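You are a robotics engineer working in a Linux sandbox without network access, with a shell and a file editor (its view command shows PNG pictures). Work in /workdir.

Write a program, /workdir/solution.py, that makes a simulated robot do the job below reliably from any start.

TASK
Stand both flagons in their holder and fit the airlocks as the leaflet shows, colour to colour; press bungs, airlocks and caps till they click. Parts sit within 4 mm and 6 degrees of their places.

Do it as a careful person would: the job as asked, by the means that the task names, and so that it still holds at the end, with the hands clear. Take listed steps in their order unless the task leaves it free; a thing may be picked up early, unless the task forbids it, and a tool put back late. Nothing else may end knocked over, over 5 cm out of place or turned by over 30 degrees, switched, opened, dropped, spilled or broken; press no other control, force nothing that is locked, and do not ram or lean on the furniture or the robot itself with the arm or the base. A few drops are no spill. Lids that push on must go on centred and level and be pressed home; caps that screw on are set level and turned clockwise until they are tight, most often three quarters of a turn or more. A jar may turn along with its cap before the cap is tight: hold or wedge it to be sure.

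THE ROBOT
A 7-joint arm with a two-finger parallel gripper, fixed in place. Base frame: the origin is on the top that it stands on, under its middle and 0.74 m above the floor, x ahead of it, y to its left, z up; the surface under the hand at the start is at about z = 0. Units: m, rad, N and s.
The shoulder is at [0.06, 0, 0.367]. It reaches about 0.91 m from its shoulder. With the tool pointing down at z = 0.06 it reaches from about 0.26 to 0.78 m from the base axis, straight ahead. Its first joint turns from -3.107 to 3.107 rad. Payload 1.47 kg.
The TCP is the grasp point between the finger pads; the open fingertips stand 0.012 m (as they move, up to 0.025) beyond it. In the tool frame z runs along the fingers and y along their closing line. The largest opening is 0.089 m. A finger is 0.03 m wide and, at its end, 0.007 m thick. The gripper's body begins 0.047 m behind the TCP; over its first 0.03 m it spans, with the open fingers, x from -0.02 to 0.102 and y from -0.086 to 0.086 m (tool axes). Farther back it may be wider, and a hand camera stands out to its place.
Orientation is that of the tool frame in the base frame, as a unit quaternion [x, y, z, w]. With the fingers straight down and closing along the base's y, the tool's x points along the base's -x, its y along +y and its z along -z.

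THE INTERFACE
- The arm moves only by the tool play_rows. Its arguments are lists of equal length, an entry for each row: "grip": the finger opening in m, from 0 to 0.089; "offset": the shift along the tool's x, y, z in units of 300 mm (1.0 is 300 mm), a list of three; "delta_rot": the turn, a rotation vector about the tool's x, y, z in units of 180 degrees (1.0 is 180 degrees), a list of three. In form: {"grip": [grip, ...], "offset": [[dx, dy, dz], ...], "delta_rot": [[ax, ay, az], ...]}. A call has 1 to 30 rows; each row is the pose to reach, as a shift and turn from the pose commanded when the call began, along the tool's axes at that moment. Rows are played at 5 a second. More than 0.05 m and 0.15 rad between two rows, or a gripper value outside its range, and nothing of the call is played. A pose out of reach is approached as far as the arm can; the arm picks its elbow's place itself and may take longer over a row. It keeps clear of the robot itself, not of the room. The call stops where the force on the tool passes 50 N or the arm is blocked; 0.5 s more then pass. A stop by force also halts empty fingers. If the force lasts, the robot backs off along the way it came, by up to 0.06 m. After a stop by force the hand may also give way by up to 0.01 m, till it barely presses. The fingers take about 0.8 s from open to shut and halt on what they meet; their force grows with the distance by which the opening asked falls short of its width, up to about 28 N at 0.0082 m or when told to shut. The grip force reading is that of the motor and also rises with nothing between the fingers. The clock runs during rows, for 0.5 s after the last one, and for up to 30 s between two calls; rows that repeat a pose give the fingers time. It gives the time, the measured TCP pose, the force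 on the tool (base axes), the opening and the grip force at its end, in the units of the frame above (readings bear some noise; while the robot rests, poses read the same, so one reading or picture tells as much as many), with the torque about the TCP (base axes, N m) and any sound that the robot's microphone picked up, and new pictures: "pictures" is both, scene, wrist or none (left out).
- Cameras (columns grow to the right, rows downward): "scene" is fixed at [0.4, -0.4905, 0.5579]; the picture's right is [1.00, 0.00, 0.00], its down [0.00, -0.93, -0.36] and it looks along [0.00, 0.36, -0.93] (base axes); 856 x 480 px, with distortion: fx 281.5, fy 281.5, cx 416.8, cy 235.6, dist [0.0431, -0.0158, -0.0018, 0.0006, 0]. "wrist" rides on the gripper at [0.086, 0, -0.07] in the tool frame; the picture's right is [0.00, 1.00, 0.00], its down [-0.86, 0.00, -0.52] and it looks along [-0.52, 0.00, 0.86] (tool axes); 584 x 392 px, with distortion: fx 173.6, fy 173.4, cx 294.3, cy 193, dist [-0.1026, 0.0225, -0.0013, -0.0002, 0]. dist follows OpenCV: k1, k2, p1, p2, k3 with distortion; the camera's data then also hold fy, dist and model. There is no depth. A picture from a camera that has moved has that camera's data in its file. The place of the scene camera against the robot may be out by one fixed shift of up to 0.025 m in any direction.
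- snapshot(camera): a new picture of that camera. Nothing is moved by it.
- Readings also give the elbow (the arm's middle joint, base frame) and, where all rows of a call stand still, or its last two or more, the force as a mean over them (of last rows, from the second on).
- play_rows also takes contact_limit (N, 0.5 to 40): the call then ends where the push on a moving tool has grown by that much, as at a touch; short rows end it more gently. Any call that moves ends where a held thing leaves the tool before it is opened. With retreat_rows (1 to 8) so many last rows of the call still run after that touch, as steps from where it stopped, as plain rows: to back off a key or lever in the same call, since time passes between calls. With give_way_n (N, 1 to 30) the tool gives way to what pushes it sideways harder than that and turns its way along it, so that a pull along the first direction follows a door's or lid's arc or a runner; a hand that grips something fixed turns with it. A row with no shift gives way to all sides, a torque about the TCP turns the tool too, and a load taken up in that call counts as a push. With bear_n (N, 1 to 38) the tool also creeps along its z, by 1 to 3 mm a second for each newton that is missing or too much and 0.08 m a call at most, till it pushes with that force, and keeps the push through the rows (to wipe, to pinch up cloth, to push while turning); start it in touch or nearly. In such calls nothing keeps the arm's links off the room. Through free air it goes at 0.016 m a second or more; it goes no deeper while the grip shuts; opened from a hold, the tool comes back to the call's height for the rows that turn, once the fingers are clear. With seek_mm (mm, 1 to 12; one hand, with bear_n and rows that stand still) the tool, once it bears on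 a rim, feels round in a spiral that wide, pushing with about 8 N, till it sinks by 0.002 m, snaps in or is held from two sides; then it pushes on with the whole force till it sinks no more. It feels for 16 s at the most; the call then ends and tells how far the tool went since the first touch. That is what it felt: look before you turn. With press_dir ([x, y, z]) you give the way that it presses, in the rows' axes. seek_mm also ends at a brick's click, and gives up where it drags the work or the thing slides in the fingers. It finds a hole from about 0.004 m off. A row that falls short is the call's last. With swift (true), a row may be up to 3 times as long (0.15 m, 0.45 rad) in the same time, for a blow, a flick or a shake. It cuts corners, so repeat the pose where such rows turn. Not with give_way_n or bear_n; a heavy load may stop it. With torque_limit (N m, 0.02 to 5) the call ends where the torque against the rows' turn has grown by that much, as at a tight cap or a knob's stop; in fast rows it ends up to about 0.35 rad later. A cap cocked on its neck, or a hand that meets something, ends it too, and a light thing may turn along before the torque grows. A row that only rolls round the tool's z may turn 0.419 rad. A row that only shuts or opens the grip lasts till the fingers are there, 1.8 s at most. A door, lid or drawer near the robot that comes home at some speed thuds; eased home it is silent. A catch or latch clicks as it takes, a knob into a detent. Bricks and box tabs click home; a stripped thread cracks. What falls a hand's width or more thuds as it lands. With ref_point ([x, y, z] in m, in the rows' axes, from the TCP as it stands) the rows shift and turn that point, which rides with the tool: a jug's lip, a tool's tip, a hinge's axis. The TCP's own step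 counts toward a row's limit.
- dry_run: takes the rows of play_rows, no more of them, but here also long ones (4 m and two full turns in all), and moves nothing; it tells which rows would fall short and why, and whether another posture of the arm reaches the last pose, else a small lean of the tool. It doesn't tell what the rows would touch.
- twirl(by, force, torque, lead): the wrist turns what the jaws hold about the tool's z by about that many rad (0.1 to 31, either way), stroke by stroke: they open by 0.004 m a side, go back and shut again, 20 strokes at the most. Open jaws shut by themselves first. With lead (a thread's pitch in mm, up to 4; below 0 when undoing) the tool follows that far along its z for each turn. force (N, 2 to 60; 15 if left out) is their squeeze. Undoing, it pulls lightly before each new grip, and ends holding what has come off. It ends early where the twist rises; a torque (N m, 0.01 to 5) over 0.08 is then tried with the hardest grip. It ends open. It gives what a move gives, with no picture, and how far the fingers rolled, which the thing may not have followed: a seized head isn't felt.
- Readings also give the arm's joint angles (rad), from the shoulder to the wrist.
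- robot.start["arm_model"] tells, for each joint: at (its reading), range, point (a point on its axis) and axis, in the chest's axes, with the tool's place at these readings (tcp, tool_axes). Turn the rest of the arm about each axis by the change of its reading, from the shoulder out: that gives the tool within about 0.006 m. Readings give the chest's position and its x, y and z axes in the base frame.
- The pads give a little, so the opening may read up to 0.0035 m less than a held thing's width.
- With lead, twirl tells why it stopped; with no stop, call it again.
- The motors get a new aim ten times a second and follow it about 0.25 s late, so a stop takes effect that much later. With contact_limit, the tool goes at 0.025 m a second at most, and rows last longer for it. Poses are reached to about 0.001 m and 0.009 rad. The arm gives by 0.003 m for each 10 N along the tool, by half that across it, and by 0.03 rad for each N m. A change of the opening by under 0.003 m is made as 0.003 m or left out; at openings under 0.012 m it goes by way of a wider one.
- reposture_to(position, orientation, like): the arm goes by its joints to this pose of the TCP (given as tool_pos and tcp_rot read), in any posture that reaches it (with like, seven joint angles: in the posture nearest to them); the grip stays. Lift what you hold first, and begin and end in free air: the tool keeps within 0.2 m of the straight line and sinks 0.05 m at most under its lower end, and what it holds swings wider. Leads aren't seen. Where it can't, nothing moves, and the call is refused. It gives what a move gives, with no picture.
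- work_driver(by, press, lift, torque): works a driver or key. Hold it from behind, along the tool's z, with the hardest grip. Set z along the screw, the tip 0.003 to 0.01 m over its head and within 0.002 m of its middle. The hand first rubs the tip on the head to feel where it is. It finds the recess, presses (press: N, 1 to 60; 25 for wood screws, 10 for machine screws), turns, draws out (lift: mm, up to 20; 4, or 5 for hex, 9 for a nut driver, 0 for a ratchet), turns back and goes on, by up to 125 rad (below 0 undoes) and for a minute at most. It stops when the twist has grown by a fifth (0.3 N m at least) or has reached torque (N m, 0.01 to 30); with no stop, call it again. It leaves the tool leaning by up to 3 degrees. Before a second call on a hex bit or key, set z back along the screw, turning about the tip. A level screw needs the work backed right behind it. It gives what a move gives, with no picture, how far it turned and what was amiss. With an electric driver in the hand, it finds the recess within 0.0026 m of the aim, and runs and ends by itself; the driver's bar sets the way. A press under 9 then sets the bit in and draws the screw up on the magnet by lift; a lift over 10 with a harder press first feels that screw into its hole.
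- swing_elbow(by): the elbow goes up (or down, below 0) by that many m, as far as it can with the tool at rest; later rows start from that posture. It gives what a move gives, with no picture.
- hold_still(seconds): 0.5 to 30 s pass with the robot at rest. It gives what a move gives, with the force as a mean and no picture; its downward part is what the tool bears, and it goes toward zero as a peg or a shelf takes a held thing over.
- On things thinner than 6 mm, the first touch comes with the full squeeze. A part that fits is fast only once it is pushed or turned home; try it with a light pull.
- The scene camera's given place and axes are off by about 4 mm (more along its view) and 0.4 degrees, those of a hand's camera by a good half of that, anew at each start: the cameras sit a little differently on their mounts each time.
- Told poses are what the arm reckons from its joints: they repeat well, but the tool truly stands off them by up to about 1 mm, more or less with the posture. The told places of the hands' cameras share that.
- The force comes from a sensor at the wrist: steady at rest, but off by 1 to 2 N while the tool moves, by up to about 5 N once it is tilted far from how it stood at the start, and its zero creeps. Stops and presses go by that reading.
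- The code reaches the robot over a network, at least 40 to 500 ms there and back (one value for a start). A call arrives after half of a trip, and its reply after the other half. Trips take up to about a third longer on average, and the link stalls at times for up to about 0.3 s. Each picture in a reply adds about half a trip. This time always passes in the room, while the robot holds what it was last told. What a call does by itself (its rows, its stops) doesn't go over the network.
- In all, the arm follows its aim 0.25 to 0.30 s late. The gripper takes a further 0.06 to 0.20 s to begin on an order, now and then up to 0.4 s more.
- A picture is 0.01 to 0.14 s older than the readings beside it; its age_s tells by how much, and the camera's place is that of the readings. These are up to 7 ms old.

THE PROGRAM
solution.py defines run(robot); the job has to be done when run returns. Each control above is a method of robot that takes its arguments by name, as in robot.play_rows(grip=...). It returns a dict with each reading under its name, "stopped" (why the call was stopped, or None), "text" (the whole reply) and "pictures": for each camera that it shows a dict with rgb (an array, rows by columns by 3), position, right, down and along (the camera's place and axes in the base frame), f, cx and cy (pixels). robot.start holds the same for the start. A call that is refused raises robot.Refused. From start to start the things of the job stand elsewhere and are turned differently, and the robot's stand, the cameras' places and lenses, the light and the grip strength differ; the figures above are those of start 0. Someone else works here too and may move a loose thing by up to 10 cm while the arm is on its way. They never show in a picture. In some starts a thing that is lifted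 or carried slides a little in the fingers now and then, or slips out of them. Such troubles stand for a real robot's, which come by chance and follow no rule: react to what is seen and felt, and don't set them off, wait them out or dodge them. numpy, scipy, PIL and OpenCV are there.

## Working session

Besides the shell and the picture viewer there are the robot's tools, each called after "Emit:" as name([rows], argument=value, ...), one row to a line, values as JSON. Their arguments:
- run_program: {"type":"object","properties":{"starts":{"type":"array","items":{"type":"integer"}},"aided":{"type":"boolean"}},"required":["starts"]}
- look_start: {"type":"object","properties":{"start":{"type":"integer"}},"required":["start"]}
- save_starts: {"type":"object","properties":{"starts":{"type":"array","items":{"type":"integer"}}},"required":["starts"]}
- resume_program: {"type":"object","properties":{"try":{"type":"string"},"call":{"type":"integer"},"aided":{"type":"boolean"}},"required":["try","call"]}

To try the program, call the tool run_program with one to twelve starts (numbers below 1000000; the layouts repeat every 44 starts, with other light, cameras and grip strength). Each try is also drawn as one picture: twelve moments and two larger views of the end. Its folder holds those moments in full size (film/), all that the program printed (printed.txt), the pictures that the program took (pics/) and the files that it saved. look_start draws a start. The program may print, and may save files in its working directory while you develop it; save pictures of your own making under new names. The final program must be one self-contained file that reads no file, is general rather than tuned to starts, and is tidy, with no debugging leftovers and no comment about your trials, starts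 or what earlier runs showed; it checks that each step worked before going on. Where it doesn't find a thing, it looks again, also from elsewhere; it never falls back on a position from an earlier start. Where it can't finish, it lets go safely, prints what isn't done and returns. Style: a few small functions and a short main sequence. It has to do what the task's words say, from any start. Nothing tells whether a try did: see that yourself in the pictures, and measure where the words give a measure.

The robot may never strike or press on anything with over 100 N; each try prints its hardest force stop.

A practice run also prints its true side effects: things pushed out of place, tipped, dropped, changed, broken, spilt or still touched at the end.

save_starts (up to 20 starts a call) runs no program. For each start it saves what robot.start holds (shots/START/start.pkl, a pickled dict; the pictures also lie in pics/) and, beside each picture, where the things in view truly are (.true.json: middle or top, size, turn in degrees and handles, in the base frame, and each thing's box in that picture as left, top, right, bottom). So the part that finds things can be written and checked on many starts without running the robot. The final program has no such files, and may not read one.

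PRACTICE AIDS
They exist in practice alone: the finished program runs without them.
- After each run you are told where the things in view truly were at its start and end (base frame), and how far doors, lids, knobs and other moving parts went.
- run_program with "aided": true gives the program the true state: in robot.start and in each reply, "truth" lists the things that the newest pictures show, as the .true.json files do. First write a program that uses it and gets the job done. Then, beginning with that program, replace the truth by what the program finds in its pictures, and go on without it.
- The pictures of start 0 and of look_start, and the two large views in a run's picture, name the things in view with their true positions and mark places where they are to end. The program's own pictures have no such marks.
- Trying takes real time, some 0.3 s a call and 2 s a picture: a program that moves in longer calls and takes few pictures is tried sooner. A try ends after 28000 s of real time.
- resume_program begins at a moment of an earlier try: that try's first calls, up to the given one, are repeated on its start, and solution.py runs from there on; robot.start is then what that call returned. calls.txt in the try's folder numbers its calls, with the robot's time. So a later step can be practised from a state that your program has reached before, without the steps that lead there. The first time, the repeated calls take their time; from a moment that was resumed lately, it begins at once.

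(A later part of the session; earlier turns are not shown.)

```bash
cd /workdir && ls && wc -l src/*.py && cat build.sh && cat ed.py && diff -r src src_bak9 | head -300
```

```text
build.sh
cal1.npy
e1.py
e2.py
e3.py
e4.py
e5.py
e6.py
ed.py
fake.py
final_run38.py
final_run44.py
fit.py
geo.py
kin.py
lib0.py
logs.py
mkres.py
model1.py
mont.py
old
pics
prog.py
runs
shots
show.py
sm.py
snaps.py
solution.py
src
src_bak7
src_bak8
src_bak9
start0
sv
sv.py
t10.py
t11.py
t12.py
t12b.py
t13.py
t14.py
t15.py
t16.py
t17.py
t18.py
t19.py
t20.py
t21.py
t22.py
t23.py
t24.py
t25.py
t26.py
t27.py
t28.py
t29.py
t3.py
t30.py
t31.py
t32.py
t33.py
t34.py
t35.py
t36.py
t37.py
t38.py
t4.py
t5.py
t6.py
t7.py
t8.py
t9.py
t_bell.py
t_cal.py
t_close.py
t_dbg.py
t_exam.py
t_grip.py
t_hem.py
t_inv.py
t_leaf.py
t_load.py
t_maps.py
t_mem.py
t_mouth.py
t_nudge.py
t_plan.py
t_press.py
t_ring.py
t_stock.py
t_why.py
tr.sh
v
zoom.py
   185 src/a_shapes.py
   204 src/b_vision.py
   111 src/c_fit.py
   106 src/d_arm.py
    67 src/dev.py
   163 src/e_cell.py
    45 src/exp1.py
    18 src/exp2.py
    13 src/exp3.py
     2 src/exp4.py
    11 src/exp5.py
    15 src/exp9.py
   270 src/f_find.py
   318 src/g_hand.py
    90 src/z_main.py
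  1618 total
#!/bin/sh
cd /workdir; cat src/[a-z]_*.py > prog.py
if [ "$1" = final ]; then cp prog.py solution.py; elif [ -n "$1" ]; then cat prog.py src/$1.py src/dev.py > solution.py; else cat prog.py src/dev.py > solution.py; fi
python3 -c "import solution"
def sub(f,a,b):
    f='src/'+[x for x in __import__('os').listdir('src') if x.startswith(f+'_') or x==f+'.py'][0]
    s=open(f).read(); assert s.count(a)==1,(f,a,s.count(a)); open(f,'w').write(s.replace(a,b))
def between(f,a,b,new):
    f='src/'+[x for x in __import__('os').listdir('src') if x.startswith(f+'_') or x==f+'.py'][0]
    s=open(f).read(); i=s.index(a); j=s.index(b,i) if b else len(s); open(f,'w').write(s[:i]+new+s[j:])
diff -r src/a_shapes.py src_bak9/a_shapes.py
105d104
<     handled: bool = False
173c172
<     lines = map(np.linspace, low, high, np.ceil(abs(np.subtract(high, low)) / step).astype(int) + 1)
---
>     lines = [np.linspace(a, b, int(np.ceil(abs(b - a) / step)) + 1) for a, b in zip(low, high)]
180c179
<     blocks = [lattice((-0.015, face, tip - 0.018), (0.015, face + 0.008, tip), (0.005, 0.008, 0.005)),
---
>     blocks = [lattice((-0.015, face, tip - 0.018), (0.015, face + 0.008, tip), 0.01),
diff -r src/e_cell.py src_bak9/e_cell.py
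8c8
< INSIDE = {"flagon": 0.021, "bung": 0.1395, "airlock": 0.1495, "bell": 0.200, "cap": 0.2105}
---
> INSIDE = {"flagon": 0.021, "bung": 0.1395, "airlock": 0.1495, "bell": 0.196, "cap": 0.2105}
19c19
<         self.rings, self.furniture, self.done, self.leads, self.backdrop = {}, {}, [], [], []
---
>         self.rings, self.furniture, self.done, self.leads = {}, {}, [], []
21c21
<         self.luck, self.setbacks, self.touches = np.random.default_rng(0), 0, 0
---
>         self.luck, self.setbacks = np.random.default_rng(0), 0
82c82
<         More room is asked for once the fingers have touched something. Returns the last joint angles, and the costs."""
---
>         Returns the joint angles at the last height, and the costs."""
90c90
<             worst = np.maximum(worst, np.where(room > 0.001 + 0.002 * self.touches, cost, np.inf))
---
>             worst = np.maximum(worst, np.where(room > 0.001, cost, np.inf))
Only in src: exp5.py
diff -r src/exp9.py src_bak9/exp9.py
4c4
<     d=pickle.loads(base64.b64decode(b'gASV56gAAAAAAAB9lCiMBXRhYmxllIwWbnVtcHkuX2NvcmUubXVsdGlhcnJheZSMDF9yZWNvbnN0cnVjdJSTlIwFbnVtcHmUjAduZGFycmF5lJOUSwCFlEMBYpSHlFKUKEsBSwOFlGgFjAVkdHlwZZSTlIwCZjSUiYiHlFKUKEsDjAE8lE5OTkr/////Sv////9LAHSUYolDDCD8Kj5APCE+SWONQJR0lGKMBW1vdW50lGgEaAdLAIWUaAmHlFKUKEsBSwaFlGgOjAJmOJSJiIeUUpQoSwNoEk5OTkr/////Sv////9LAHSUYolDMNIvpJD/9Fo/1M7oB3xgHz83y8f7zGVvP8drhUJK922/nDeVMX2HWT/XfoWYLZdpv5R0lGKMBmNlbnRyZZRoBGgHSwCFlGgJh5RSlChLAUsDhZRoHYlDGMBeY5Msvdk/hETD81Dgxr8AAAAAAAAAAJR0lGKMBWZyYW1llGgEaAdLAIWUaAmHlFKUKEsBSwNLA4aUaB2JQ0gycnhjgZjmv2QGyoG4qOa/AAAAAAAAAABkBsqBuKjmPzJyeGOBmOa/AAAAAAAAAADklLUPj0jjvgAAAAAAAAAAAAAAAAAA8D+UdJRijAVwYXJ0c5RdlCh9lCiMBGtpbmSUjAZmbGFnb26UjAZjb2xvdXKUjAZ5ZWxsb3eUjARmb290lGgEaAdLAIWUaAmHlFKUKEsBSwOFlGgdiUMYk2u+z0OG3D/0OKp53ovMvyhQL1d9k4g/lHSUYowEYXhpc5RoBGgHSwCFlGgJh5RSlChLAUsDhZRoHYlDGAAAAAAAAAAAAAAAAAAAAAAAAAAAAADwP5R0lGJ1fZQoaDJoM2g0jANyZWSUaDZoBGgHSwCFlGgJh5RSlChLAUsDhZRoHYlDGG3I0lW45NY/goGeKDUzwb8ksSyVgpOIP5R0lGJoPWgEaAdLAIWUaAmHlFKUKEsBSwOFlGgdiUMYAAAAAAAAAAAAAAAAAAAAAAAAAAAAAPA/lHSUYnV9lChoMowEYnVuZ5RoNGg1aDZoBGgHSwCFlGgJh5RSlChLAUsDhZRoHYlDGKi6XhstiNw/aNS20NKCzL9Vl9rmJAbBP5R0lGJoPWgEaAdLAIWUaAmHlFKUKEsBSwOFlGgdiUMYAAAAAAAAAAAAAAAAAAAAAAAAAAAAAPA/lHSUYnV9lChoMmhTaDRoRWg2aARoB0sAhZRoCYeUUpQoSwFLA4WUaB2JQxhYJ3ZHd+LWP6cdLl5NOsG/9XjS1CQGwT+UdJRiaD1oBGgHSwCFlGgJh5RSlChLAUsDhZRoHYlDGAAAAAAAAAAAAAAAAAAAAAAAAAAAAADwP5R0lGJ1fZQoaDKMB2F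pcmxvY2uUaDRoNWg2aARoB0sAhZRoCYeUUpQoSwFLA4WUaB2JQxheSLl3YoLcP98wcny0g8y/AK9okIXrwT+UdJRiaD1oBGgHSwCFlGgJh5RSlChLAUsDhZRoHYlDGAAAAAAAAAAAAAAAAAAAAAAAAAAAAADwP5R0lGJ1fZQoaDJobmg0aEVoNmgEaAdLAIWUaAmHlFKUKEsBSwOFlGgdiUMYdGvCHI/g1j91X27tjjzBv6iSyl+F68E/lHSUYmg9aARoB0sAhZRoCYeUUpQoSwFLA4WUaB2JQxgAAAAAAAAAAAAAAAAAAAAAAAAAAAAA8D+UdJRidX2UKGgyjARiZWxslGg0aDVoNk5oPWgEaAdLAIWUaAmHlFKUKEsBSwOFlGgdiUMYhFEmenN13j1nd2BAP37PPdDc/////+8/lHSUYnV9lChoMmiJaDRoRWg2aARoB0sAhZRoCYeUUpQoSwFLA4WUaB2JQxiG4pdHqubYP7YajCyxdNS/AFAETOi41T6UdJRiaD1oBGgHSwCFlGgJh5RSlChLAUsDhZRoHYlDGAAAAAAAAAAAAAAAAAAAAAAAAAAAAADwP5R0lGJ1fZQoaDKMA2NhcJRoNGg1aDZoBGgHSwCFlGgJh5RSlChLAUsDhZRoHYlDGC+2EBGX1dg/nPfdRWbL2r8AQPJvpqy+PpR0lGJoPWgEaAdLAIWUaAmHlFKUKEsBSwOFlGgdiUMYAAAAAAAAAAAAAAAAAAAAAAAAAAAAAPA/lHSUYnV9lChoMmieaDRoRWg2aARoB0sAhZRoCYeUUpQoSwFLA4WUaB2JQxim8wXpKr/fPzoiJmkngry/AGLtADTp5T6UdJRiaD1oBGgHSwCFlGgJh5RSlChLAUsDhZRoHYlDGAAAAAAAAAAAAAAAAAAAAAAAAAAAAADwP5R0lGJ1ZYwEZG9uZZRdlChLAEsBSwJLA0sESwVljAlmdXJuaXR1cmWUfZQojAVib2FyZJR9lCiMBmNlbnRyZZRoJIwIcm90YXRpb26UaCuMBGhhbGaURz+/O2RaHKwIRz+pmZmZmZmaRz+Ik3S8an76h5R1jAR3YWxslH2UKGi+aARoB0sAhZRoCYeUUpQoSwFLA4WUaB2JQxhErSJMLtzQv8AdkJ+D9eq/AAAAAAAAAACUdJRiaL9oK2jASwJHP+AAAAAAAABLAoeUdYwHbGVhZmxldJR9lChovmgEaAdLAIWUaAmHlFKUKEsBSwOFlGgdiUMYPQV7unmSwj8+D35HO3jYv5ykvtjZe7E/lHSUYmi/aARoB0sAhZRoCYeUUpQoSwFLA0sDhpRoHYlDSMKSqurlQ+e/hY3K9afI4795+P37Ax3Tv7lx1/mZ+OU/wxFboPjy5L8v7sqGOD3UvwAAAAAAAAAAJUb5rXnW278uPwxxdtDsP5R0lGJowEc/y4UeuFHrhUc/qZmZmZmZmkc/yj1wo9cKPYeUdYwMbmV4dCBsZWFmbGV0lH2UKGi+aARoB0sAhZRoCYeUUpQoSwFLA4WUaB2JQxjvloDidp/kP/BeTi8sCuy/xb/vmkZ8sT+UdJRiaL9oBGgHSwCFlGgJh5RSlChLAUsDSwOGlGgdiUNICFV9Y4GY5r9gphX/PWfkv2oClSg6ttO/vezOgbio5j+ipkQipFjkv9LVvPgeqNO/AAAAAAAAAAAlRvmtedbbvy4/DHF20Ow/lHSUYmjARz/LhR64UeuFRz+pmZmZmZmaRz/KPXCj1wo9h5R1jAVibG9ja5R9lChovmgEaAdLAIWUaAmHlFKUKEsBSwOFlGgdiUMYT6t+KEMs0z9/Skt0sb3MvwAAAAAAAAAAlHSUYmi/aARoB0sAhZRoCYeUUpQoSwFLA0sDhpRoHYlDSMcsCw7wSNi/CV31MFWb7b8AAAAAAAAAAAld9TBVm+0/xywLDvBI2L8AAAAAAAAAAAAAAAAAAAAAAAAAAAAAAAAAAAAAAADwP5R0lGJowEc/sOVgQYk3TEc/l41P3ztkWkc/oWhysCDEnIeUdYwHY2x1dHRlcpR9lIwEdHJlZZSMFXNjaXB5LnNwYXRpYWwuX2tkdHJlZZSMBktEVHJlZZSTlCmBlChoBGgHSwCFlGgJh5RSlChLAU24R4WUaA6MAlMxlImIh5RSlChLA4wBfJROTk5LAUsBSwB0lGKJQrhHAAAAAAAAAAAAAJUDAAAAAAAAchqK9Ppj4j8AAAAAAAAAAJUDAAAAAAAASMk2BAJWAAAA7TYEAlYAAAEAAAAAAAAAgAAAAAAAAAABAAAAAAAAAMoBAAAAAAAAElS8UHPi0r8AAAAAAAAAAMoBAAAAAAAAkMk2BAJWAABI2zYEAlYAAAIAAAAAAAAAQQAAAAAAAAABAAAAAAAAAOUAAAAAAAA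Ah8lC2Pt02b8AAAAAAAAAAOUAAAAAAAAA2Mk2BAJWAACQ0jYEAlYAAAMAAAAAAAAAIgAAAAAAAAABAAAAAAAAAHIAAAAAAAAAfUpUhRfb3L8AAAAAAAAAAHIAAAAAAAAAIMo2BAJWAABYzjYEAlYAAAQAAAAAAAAAEwAAAAAAAAABAAAAAAAAADkAAAAAAAAACOhZA0En4b8AAAAAAAAAADkAAAAAAAAAaMo2BAJWAABgzDYEAlYAAAUAAAAAAAAADAAAAAAAAAABAAAAAAAAABwAAAAAAAAAbOo2+LLK5b8AAAAAAAAAABwAAAAAAAAAsMo2BAJWAACIyzYEAlYAAAYAAAAAAAAACQAAAAAAAAABAAAAAAAAAA4AAAAAAAAAnS1K+6Ah5r8AAAAAAAAAAA4AAAAAAAAA+Mo2BAJWAABAyzYEAlYAAAcAAAAAAAAACAAAAAAAAAD//////////wcAAAAAAAAAAAAAAAAAAAAAAAAAAAAAAAcAAAAAAAAAAAAAAAAAAAAAAAAAAAAAAAAAAAAAAAAAAAAAAAAAAAD//////////wcAAAAAAAAAAAAAAAAAAAAHAAAAAAAAAA4AAAAAAAAAAAAAAAAAAAAAAAAAAAAAAAAAAAAAAAAAAAAAAAAAAAABAAAAAAAAAA4AAAAAAAAAW+4pMRub4b8OAAAAAAAAABwAAAAAAAAA0Ms2BAJWAAAYzDYEAlYAAAoAAAAAAAAACwAAAAAAAAD//////////wcAAAAAAAAAAAAAAAAAAAAOAAAAAAAAABUAAAAAAAAAAAAAAAAAAAAAAAAAAAAAAAAAAAAAAAAAAAAAAAAAAAD//////////wcAAAAAAAAAAAAAAAAAAAAVAAAAAAAAABwAAAAAAAAAAAAAAAAAAAAAAAAAAAAAAAAAAAAAAAAAAAAAAAAAAAAAAAAAAAAAAB0AAAAAAAAA3R05NQgY1j8cAAAAAAAAADkAAAAAAAAAqMw2BAJWAACAzTYEAlYAAA0AAAAAAAAAEAAAAAAAAAAAAAAAAAAAAA4AAAAAAAAAvB2MhASk1T8cAAAAAAAAACoAAAAAAAAA8Mw2BAJWAAA4zTYEAlYAAA4AAAAAAAAADwAAAAAAAAD//////////wcAAAAAAAAAAAAAAAAAAAAcAAAAAAAAACMAAAAAAAAAAAAAAAAAAAAAAAAAAAAAAAAAAAAAAAAAAAAAAAAAAAD//////////wcAAAAAAAAAAAAAAAAAAAAjAAAAAAAAACoAAAAAAAAAAAAAAAAAAAAAAAAAAAAAAAAAAAAAAAAAAAAAAAAAAAAAAAAAAAAAAA8AAAAAAAAAEpP1kNUO4j8qAAAAAAAAADkAAAAAAAAAyM02BAJWAAAQzjYEAlYAABEAAAAAAAAAEgAAAAAAAAD//////////wcAAAAAAAAAAAAAAAAAAAAqAAAAAAAAADEAAAAAAAAAAAAAAAAAAAAAAAAAAAAAAAAAAAAAAAAAAAAAAAAAAAD//////////wgAAAAAAAAAAAAAAAAAAAAxAAAAAAAAADkAAAAAAAAAAAAAAAAAAAAAAAAAAAAAAAAAAAAAAAAAAAAAAAAAAAAAAAAAAAAAADkAAAAAAAAAtGsWsUMP1D85AAAAAAAAAHIAAAAAAAAAoM42BAJWAACY0DYEAlYAABQAAAAAAAAAGwAAAAAAAAABAAAAAAAAABwAAAAAAAAAycmcOQNd2r85AAAAAAAAAFUAAAAAAAAA6M42BAJWAADAzzYEAlYAABUAAAAAAAAAGAAAAAAAAAABAAAAAAAAAA4AAAAAAAAAYFbmvLUK2785AAAAAAAAAEcAAAAAAAAAMM82BAJWAAB4zzYEAlYAABYAAAAAAAAAFwAAAAAAAAD//////////wcAAAAAAAAAAAAAAAAAAAA5AAAAAAAAAEAAAAAAAAAAAAAAAAAAAAAAAAAAAAAAAAAAAAAAAAAAAAAAAAAAAAD//////////wcAAAAAAAAAAAAAAAAAAABAAAAAAAAAAEcAAAAAAAAAAAAAAAAAAAAAAAAAAAAAAAAAAAAAAAAAAAAAAAAAAAAAAAAAAAAAAA4AAAAAAAAA37/DWll60j9HAAAAAAAAAFUAAAAAAAAACNA2BAJWAABQ0DYEAlYAABkAAAAAAAAAGgAAAAAAAAD//////////wcAAAAAAAAAAAAAAAAAAABHAAAAAAAAAE4AAAAAAAAAAAAAAAAAAAAAAAAAAAAAAAAAAAAAAAAAAAAAAAAAAAD//////////wcAAAAAAAAAAAAAAAAAAABOAAAAAAAAAFUAAAAAAAAAAAAAAAAAAAAAAAAAAAAAAAAAAAAAAAAAAAAAAAAAAAAAAAAAAAAAAB0AAAAAAAA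AGPI8tx+91D9VAAAAAAAAAHIAAAAAAAAA4NA2BAJWAAC40TYEAlYAABwAAAAAAAAAHwAAAAAAAAABAAAAAAAAAA4AAAAAAAAAK8qjSw65279VAAAAAAAAAGMAAAAAAAAAKNE2BAJWAABw0TYEAlYAAB0AAAAAAAAAHgAAAAAAAAD//////////wcAAAAAAAAAAAAAAAAAAABVAAAAAAAAAFwAAAAAAAAAAAAAAAAAAAAAAAAAAAAAAAAAAAAAAAAAAAAAAAAAAAD//////////wcAAAAAAAAAAAAAAAAAAABcAAAAAAAAAGMAAAAAAAAAAAAAAAAAAAAAAAAAAAAAAAAAAAAAAAAAAAAAAAAAAAABAAAAAAAAAA8AAAAAAAAAXEqn1BNn3L9jAAAAAAAAAHIAAAAAAAAAANI2BAJWAABI0jYEAlYAACAAAAAAAAAAIQAAAAAAAAD//////////wcAAAAAAAAAAAAAAAAAAABjAAAAAAAAAGoAAAAAAAAAAAAAAAAAAAAAAAAAAAAAAAAAAAAAAAAAAAAAAAAAAAD//////////wgAAAAAAAAAAAAAAAAAAABqAAAAAAAAAHIAAAAAAAAAAAAAAAAAAAAAAAAAAAAAAAAAAAAAAAAAAAAAAAAAAAAAAAAAAAAAAHMAAAAAAAAA1qpjW/dFzT9yAAAAAAAAAOUAAAAAAAAA2NI2BAJWAAAQ1zYEAlYAACMAAAAAAAAAMgAAAAAAAAABAAAAAAAAADkAAAAAAAAAIMjTQNN41L9yAAAAAAAAAKsAAAAAAAAAINM2BAJWAAAY1TYEAlYAACQAAAAAAAAAKwAAAAAAAAABAAAAAAAAABwAAAAAAAAAlM5QH7Fg1b9yAAAAAAAAAI4AAAAAAAAAaNM2BAJWAABA1DYEAlYAACUAAAAAAAAAKAAAAAAAAAABAAAAAAAAAA4AAAAAAAAAtM79z7TU1b9yAAAAAAAAAIAAAAAAAAAAsNM2BAJWAAD40zYEAlYAACYAAAAAAAAAJwAAAAAAAAD//////////wcAAAAAAAAAAAAAAAAAAAByAAAAAAAAAHkAAAAAAAAAAAAAAAAAAAAAAAAAAAAAAAAAAAAAAAAAAAAAAAAAAAD//////////wcAAAAAAAAAAAAAAAAAAAB5AAAAAAAAAIAAAAAAAAAAAAAAAAAAAAAAAAAAAAAAAAAAAAAAAAAAAAAAAAAAAAAAAAAAAAAAAA4AAAAAAAAAsV+xWdOPyj+AAAAAAAAAAI4AAAAAAAAAiNQ2BAJWAADQ1DYEAlYAACkAAAAAAAAAKgAAAAAAAAD//////////wcAAAAAAAAAAAAAAAAAAACAAAAAAAAAAIcAAAAAAAAAAAAAAAAAAAAAAAAAAAAAAAAAAAAAAAAAAAAAAAAAAAD//////////wcAAAAAAAAAAAAAAAAAAACHAAAAAAAAAI4AAAAAAAAAAAAAAAAAAAAAAAAAAAAAAAAAAAAAAAAAAAAAAAAAAAAAAAAAAAAAAB0AAAAAAAAA3jl+97lMyD+OAAAAAAAAAKsAAAAAAAAAYNU2BAJWAAA41jYEAlYAACwAAAAAAAAALwAAAAAAAAABAAAAAAAAAA4AAAAAAAAAM1RpAXdW07+OAAAAAAAAAJwAAAAAAAAAqNU2BAJWAADw1TYEAlYAAC0AAAAAAAAALgAAAAAAAAD//////////wcAAAAAAAAAAAAAAAAAAACOAAAAAAAAAJUAAAAAAAAAAAAAAAAAAAAAAAAAAAAAAAAAAAAAAAAAAAAAAAAAAAD//////////wcAAAAAAAAAAAAAAAAAAACVAAAAAAAAAJwAAAAAAAAAAAAAAAAAAAAAAAAAAAAAAAAAAAAAAAAAAAAAAAAAAAAAAAAAAAAAAA8AAAAAAAAAHjrYWME0yT+cAAAAAAAAAKsAAAAAAAAAgNY2BAJWAADI1jYEAlYAADAAAAAAAAAAMQAAAAAAAAD//////////wcAAAAAAAAAAAAAAAAAAACcAAAAAAAAAKMAAAAAAAAAAAAAAAAAAAAAAAAAAAAAAAAAAAAAAAAAAAAAAAAAAAD//////////wgAAAAAAAAAAAAAAAAAAACjAAAAAAAAAKsAAAAAAAAAAAAAAAAAAAAAAAAAAAAAAAAAAAAAAAAAAAAAAAAAAAABAAAAAAAAADoAAAAAAAAAR08Ia8Xe17+rAAAAAAAAAOUAAAAAAAAAWNc2BAJWAABQ2TYEAlYAADMAAAAAAAAAOgAAAAAAAAAAAAAAAAAAAB0AAAAAAAAAfqAN1x0f0T+rAAAAAAAAAMgAAAAAAAAAoNc2BAJWAAB42DYEAlYAADQAAAAAAAAANwAAAAAAAAABAAAAAAAAAA4AAAAAAAA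AaE+1G8lS2L+rAAAAAAAAALkAAAAAAAAA6Nc2BAJWAAAw2DYEAlYAADUAAAAAAAAANgAAAAAAAAD//////////wcAAAAAAAAAAAAAAAAAAACrAAAAAAAAALIAAAAAAAAAAAAAAAAAAAAAAAAAAAAAAAAAAAAAAAAAAAAAAAAAAAD//////////wcAAAAAAAAAAAAAAAAAAACyAAAAAAAAALkAAAAAAAAAAAAAAAAAAAAAAAAAAAAAAAAAAAAAAAAAAAAAAAAAAAABAAAAAAAAAA8AAAAAAAAAmc+4pM4A2b+5AAAAAAAAAMgAAAAAAAAAwNg2BAJWAAAI2TYEAlYAADgAAAAAAAAAOQAAAAAAAAD//////////wcAAAAAAAAAAAAAAAAAAAC5AAAAAAAAAMAAAAAAAAAAAAAAAAAAAAAAAAAAAAAAAAAAAAAAAAAAAAAAAAAAAAD//////////wgAAAAAAAAAAAAAAAAAAADAAAAAAAAAAMgAAAAAAAAAAAAAAAAAAAAAAAAAAAAAAAAAAAAAAAAAAAAAAAAAAAABAAAAAAAAAB0AAAAAAAAAfNtK3Gww17/IAAAAAAAAAOUAAAAAAAAAmNk2BAJWAABw2jYEAlYAADsAAAAAAAAAPgAAAAAAAAAAAAAAAAAAAA4AAAAAAAAAXgJcV8j7zz/IAAAAAAAAANYAAAAAAAAA4Nk2BAJWAAAo2jYEAlYAADwAAAAAAAAAPQAAAAAAAAD//////////wcAAAAAAAAAAAAAAAAAAADIAAAAAAAAAM8AAAAAAAAAAAAAAAAAAAAAAAAAAAAAAAAAAAAAAAAAAAAAAAAAAAD//////////wcAAAAAAAAAAAAAAAAAAADPAAAAAAAAANYAAAAAAAAAAAAAAAAAAAAAAAAAAAAAAAAAAAAAAAAAAAAAAAAAAAABAAAAAAAAAA8AAAAAAAAAs0je2+OC1r/WAAAAAAAAAOUAAAAAAAAAuNo2BAJWAAAA2zYEAlYAAD8AAAAAAAAAQAAAAAAAAAD//////////wcAAAAAAAAAAAAAAAAAAADWAAAAAAAAAN0AAAAAAAAAAAAAAAAAAAAAAAAAAAAAAAAAAAAAAAAAAAAAAAAAAAD//////////wgAAAAAAAAAAAAAAAAAAADdAAAAAAAAAOUAAAAAAAAAAAAAAAAAAAAAAAAAAAAAAAAAAAAAAAAAAAAAAAAAAAAAAAAAAAAAAOUAAAAAAAAAoEzZ8rjXmb/lAAAAAAAAAMoBAAAAAAAAkNs2BAJWAABI5DYEAlYAAEIAAAAAAAAAYQAAAAAAAAABAAAAAAAAAHIAAAAAAAAASDJ+YS/OkD/lAAAAAAAAAFcBAAAAAAAA2Ns2BAJWAAAQ4DYEAlYAAEMAAAAAAAAAUgAAAAAAAAAAAAAAAAAAADkAAAAAAAAAoPVByChpur/lAAAAAAAAAB4BAAAAAAAAINw2BAJWAAAY3jYEAlYAAEQAAAAAAAAASwAAAAAAAAABAAAAAAAAABwAAAAAAAAAgF/CajItVL/lAAAAAAAAAAEBAAAAAAAAaNw2BAJWAABA3TYEAlYAAEUAAAAAAAAASAAAAAAAAAAAAAAAAAAAAA4AAAAAAAAAKPb1ijc5vL/lAAAAAAAAAPMAAAAAAAAAsNw2BAJWAAD43DYEAlYAAEYAAAAAAAAARwAAAAAAAAD//////////wcAAAAAAAAAAAAAAAAAAADlAAAAAAAAAOwAAAAAAAAAAAAAAAAAAAAAAAAAAAAAAAAAAAAAAAAAAAAAAAAAAAD//////////wcAAAAAAAAAAAAAAAAAAADsAAAAAAAAAPMAAAAAAAAAAAAAAAAAAAAAAAAAAAAAAAAAAAAAAAAAAAAAAAAAAAAAAAAAAAAAAA4AAAAAAAAAwED0yUwfvb/zAAAAAAAAAAEBAAAAAAAAiN02BAJWAADQ3TYEAlYAAEkAAAAAAAAASgAAAAAAAAD//////////wcAAAAAAAAAAAAAAAAAAADzAAAAAAAAAPoAAAAAAAAAAAAAAAAAAAAAAAAAAAAAAAAAAAAAAAAAAAAAAAAAAAD//////////wcAAAAAAAAAAAAAAAAAAAD6AAAAAAAAAAEBAAAAAAAAAAAAAAAAAAAAAAAAAAAAAAAAAAAAAAAAAAAAAAAAAAAAAAAAAAAAAB0AAAAAAAAA3PQzpBKxt78BAQAAAAAAAB4BAAAAAAAAYN42BAJWAAA43zYEAlYAAEwAAAAAAAAATwAAAAAAAAABAAAAAAAAAA4AAAAAAAAAACu8R7VWVL8BAQAAAAAAAA8BAAAAAAAAqN42BAJWAADw3jYEAlYAAE0AAAAAAAAATgAAAAAAAAD//////////wcAAAAAAAA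AAAAAAAAAAAABAQAAAAAAAAgBAAAAAAAAAAAAAAAAAAAAAAAAAAAAAAAAAAAAAAAAAAAAAAAAAAD//////////wcAAAAAAAAAAAAAAAAAAAAIAQAAAAAAAA8BAAAAAAAAAAAAAAAAAAAAAAAAAAAAAAAAAAAAAAAAAAAAAAAAAAAAAAAAAAAAAA8AAAAAAAAAWPR/4QPhtb8PAQAAAAAAAB4BAAAAAAAAgN82BAJWAADI3zYEAlYAAFAAAAAAAAAAUQAAAAAAAAD//////////wcAAAAAAAAAAAAAAAAAAAAPAQAAAAAAABYBAAAAAAAAAAAAAAAAAAAAAAAAAAAAAAAAAAAAAAAAAAAAAAAAAAD//////////wgAAAAAAAAAAAAAAAAAAAAWAQAAAAAAAB4BAAAAAAAAAAAAAAAAAAAAAAAAAAAAAAAAAAAAAAAAAAAAAAAAAAAAAAAAAAAAADkAAAAAAAAAMD5w/AIPtL8eAQAAAAAAAFcBAAAAAAAAWOA2BAJWAABQ4jYEAlYAAFMAAAAAAAAAWgAAAAAAAAAAAAAAAAAAABwAAAAAAAAA+D5+IBnHtr8eAQAAAAAAADoBAAAAAAAAoOA2BAJWAAB44TYEAlYAAFQAAAAAAAAAVwAAAAAAAAAAAAAAAAAAAA4AAAAAAAAAeD8y4yeXuL8eAQAAAAAAA...
< truncated lines 158-161 >
15c15,17
<     for part in cell.parts[len(cell.done):]: persist(cell, fit, part)
---
>     nudge(cell,cell.parts[5])
>     search(cell,cell.parts[5])
>     fetch(cell,cell.parts[5])
diff -r src/f_find.py src_bak9/f_find.py
113,119d112
< def lookalike(cell, part, hearts):
<     """For each point: whether something like the part showed there while the part itself was elsewhere."""
<     if part.kind == "flagon" or not part.handled:
<         return np.zeros(len(hearts), bool)
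<     return showing(cell.backdrop, shade(HEART[part.kind][1], part.colour), hearts) > 0.5
< 
< 
123c116
<     solids = [*cell.rings.values(), *(box for name, box in cell.furniture.items() if name not in ("block", "clutter"))]
---
>     solids = [*cell.rings.values(), *(thing for name, thing in cell.furniture.items() if "leaflet" in name)]
127c120
<         """Clear of solid things, and, for a small part, off the table only by the holder and the block."""
---
>         """Clear of the rings and leaflets, and, for a small part, off the table only by the holder and the block."""
129c122
<         return borne & ~lookalike(cell, part, hearts) & np.all([solid.distance(hearts) > 0.002 for solid in solids], 0)
---
>         return borne & np.all([solid.distance(hearts) > 0.002 for solid in solids], 0)
132,133c125,126
<         return possible(guess.heart[None])[0] and all(np.linalg.norm(other.heart - guess.heart) > 0.02
<                                                       and other.distance(guess.heart) > 0.004 for other in others)
---
>         return possible(guess.heart) and all(np.linalg.norm(other.heart - guess.heart) > 0.02
>                                              and other.distance(guess.heart) > 0.004 for other in others)
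167d159
<     cell.backdrop = [view.without([part.hoops() for part in cell.others(None)]) for view in views]
183,198d174
< def best_guess(part, views, guesses):
<     """Set the part's pose to the guess that fits the pictures best once it is refined, and tell how well it does."""
<     score, best = max(((refine(views, guess, FREE, roam=False), guess) for guess in guesses), key=lambda pair: pair[0])
<     part.foot, part.axis = best.foot, best.axis
<     return score
< 
< 
< def lies_across(cell, part, views):
<     """Tell if the part lies across the mouth that it belongs in, and note just how."""
<     middle = cell.seat(part).foot * (1, 1, 0) + UP * (MOUTH[part.kind] + 0.008)
<     beyond = [view.without([cell.base(part).hoops()]) for view in views]
<     axes = unit(np.vstack([around(12), around(12) + 0.45 * UP]))
<     best_guess(part, views + beyond, [replace(part, foot=middle - axis * 0.012, axis=axis) for axis in axes])
<     return refine(beyond, replace(part), FREE, roam=False) > 1 and examine(cell, part, views)
< 
< 
203,204d178
<     if part.kind == "bell" and lies_across(cell, part, views):
<         return True
207,210c181,184
<     upright = [replace(seat, foot=seat.at(rise)) for rise in (0, 0.006, 0.012)]
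<     askew = [replace(seat, foot=seat.at(0.008) - side * 0.004, axis=unit(UP + side / 2)) for side in around(6)]
<     score = best_guess(part, views, upright + askew * (part.kind in ("bung", "cap")))
<     return shows_seated(cell, part, views) if cell.seated(part) else score > 1
---
>     guesses = [replace(seat, foot=seat.at(rise)) for rise in (0, 0.006, 0.012)]
>     scores = [refine(views, guess, FREE, roam=False) for guess in guesses]
>     part.foot, part.axis = guesses[np.argmax(scores)].foot, guesses[np.argmax(scores)].axis
>     return shows_seated(cell, part, views) if cell.seated(part) else max(scores) > 1
223c197
<     found = part.heart[2] > SEAT["bung"] or locate(cell, part, views + close, spots, thorough=True)
---
>     found = locate(cell, part, views + close, spots, thorough=True)
254c228
<     if due and (last is None or np.linalg.norm((last - cell.seat(part).heart)[:2]) < 0.1) and find_on_stack(cell, part):
---
>     if due and (last is None or np.linalg.norm(last - cell.seat(part).heart) < 0.1) and find_on_stack(cell, part):
diff -r src/g_hand.py src_bak9/g_hand.py
5c5
<          "airlock": [(0.040, 0.074, 0.034), (0.054, 0.074, 0.034)], "bell": [(0.020, 0.032, 0.022)]}
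---
>          "airlock": [(0.040, 0.074, 0.034), (0.054, 0.074, 0.034)], "bell": [(0.024, 0.032, 0.022)]}
125d124
<             cell.touches += 1
142c141
<     cell.held, part.foot, part.handled, arm.clicked = grip.load(part, side), None, True, False
---
>     cell.held, part.foot, arm.clicked = grip.load(part, side), None, False
208c207
<         joints, cost = rate_placings(cell, cell.held, goals, [arm.gap + 0.014], heights=(0.008, 0.06))
---
>         joints, cost = rate_placings(cell, cell.held, goals, [arm.gap + 0.014], heights=(0, 0.06))
248,252c247
<     """Check by sight that the part is on its seat. A bell only shows from above."""
<     view = cell.look()
<     if part.kind == "bell" and unit(view.camera()[0] - part.top)[2] < 0.55:
<         view = cell.look_at(part.top, 0.2, -cell.frame[:, 1])
<     if not shows_seated(cell, part, [view]):
---
>     if not shows_seated(cell, part, [cell.look()]):
diff -r src/z_main.py src_bak9/z_main.py
65d64
<     cell.touches = 0
```

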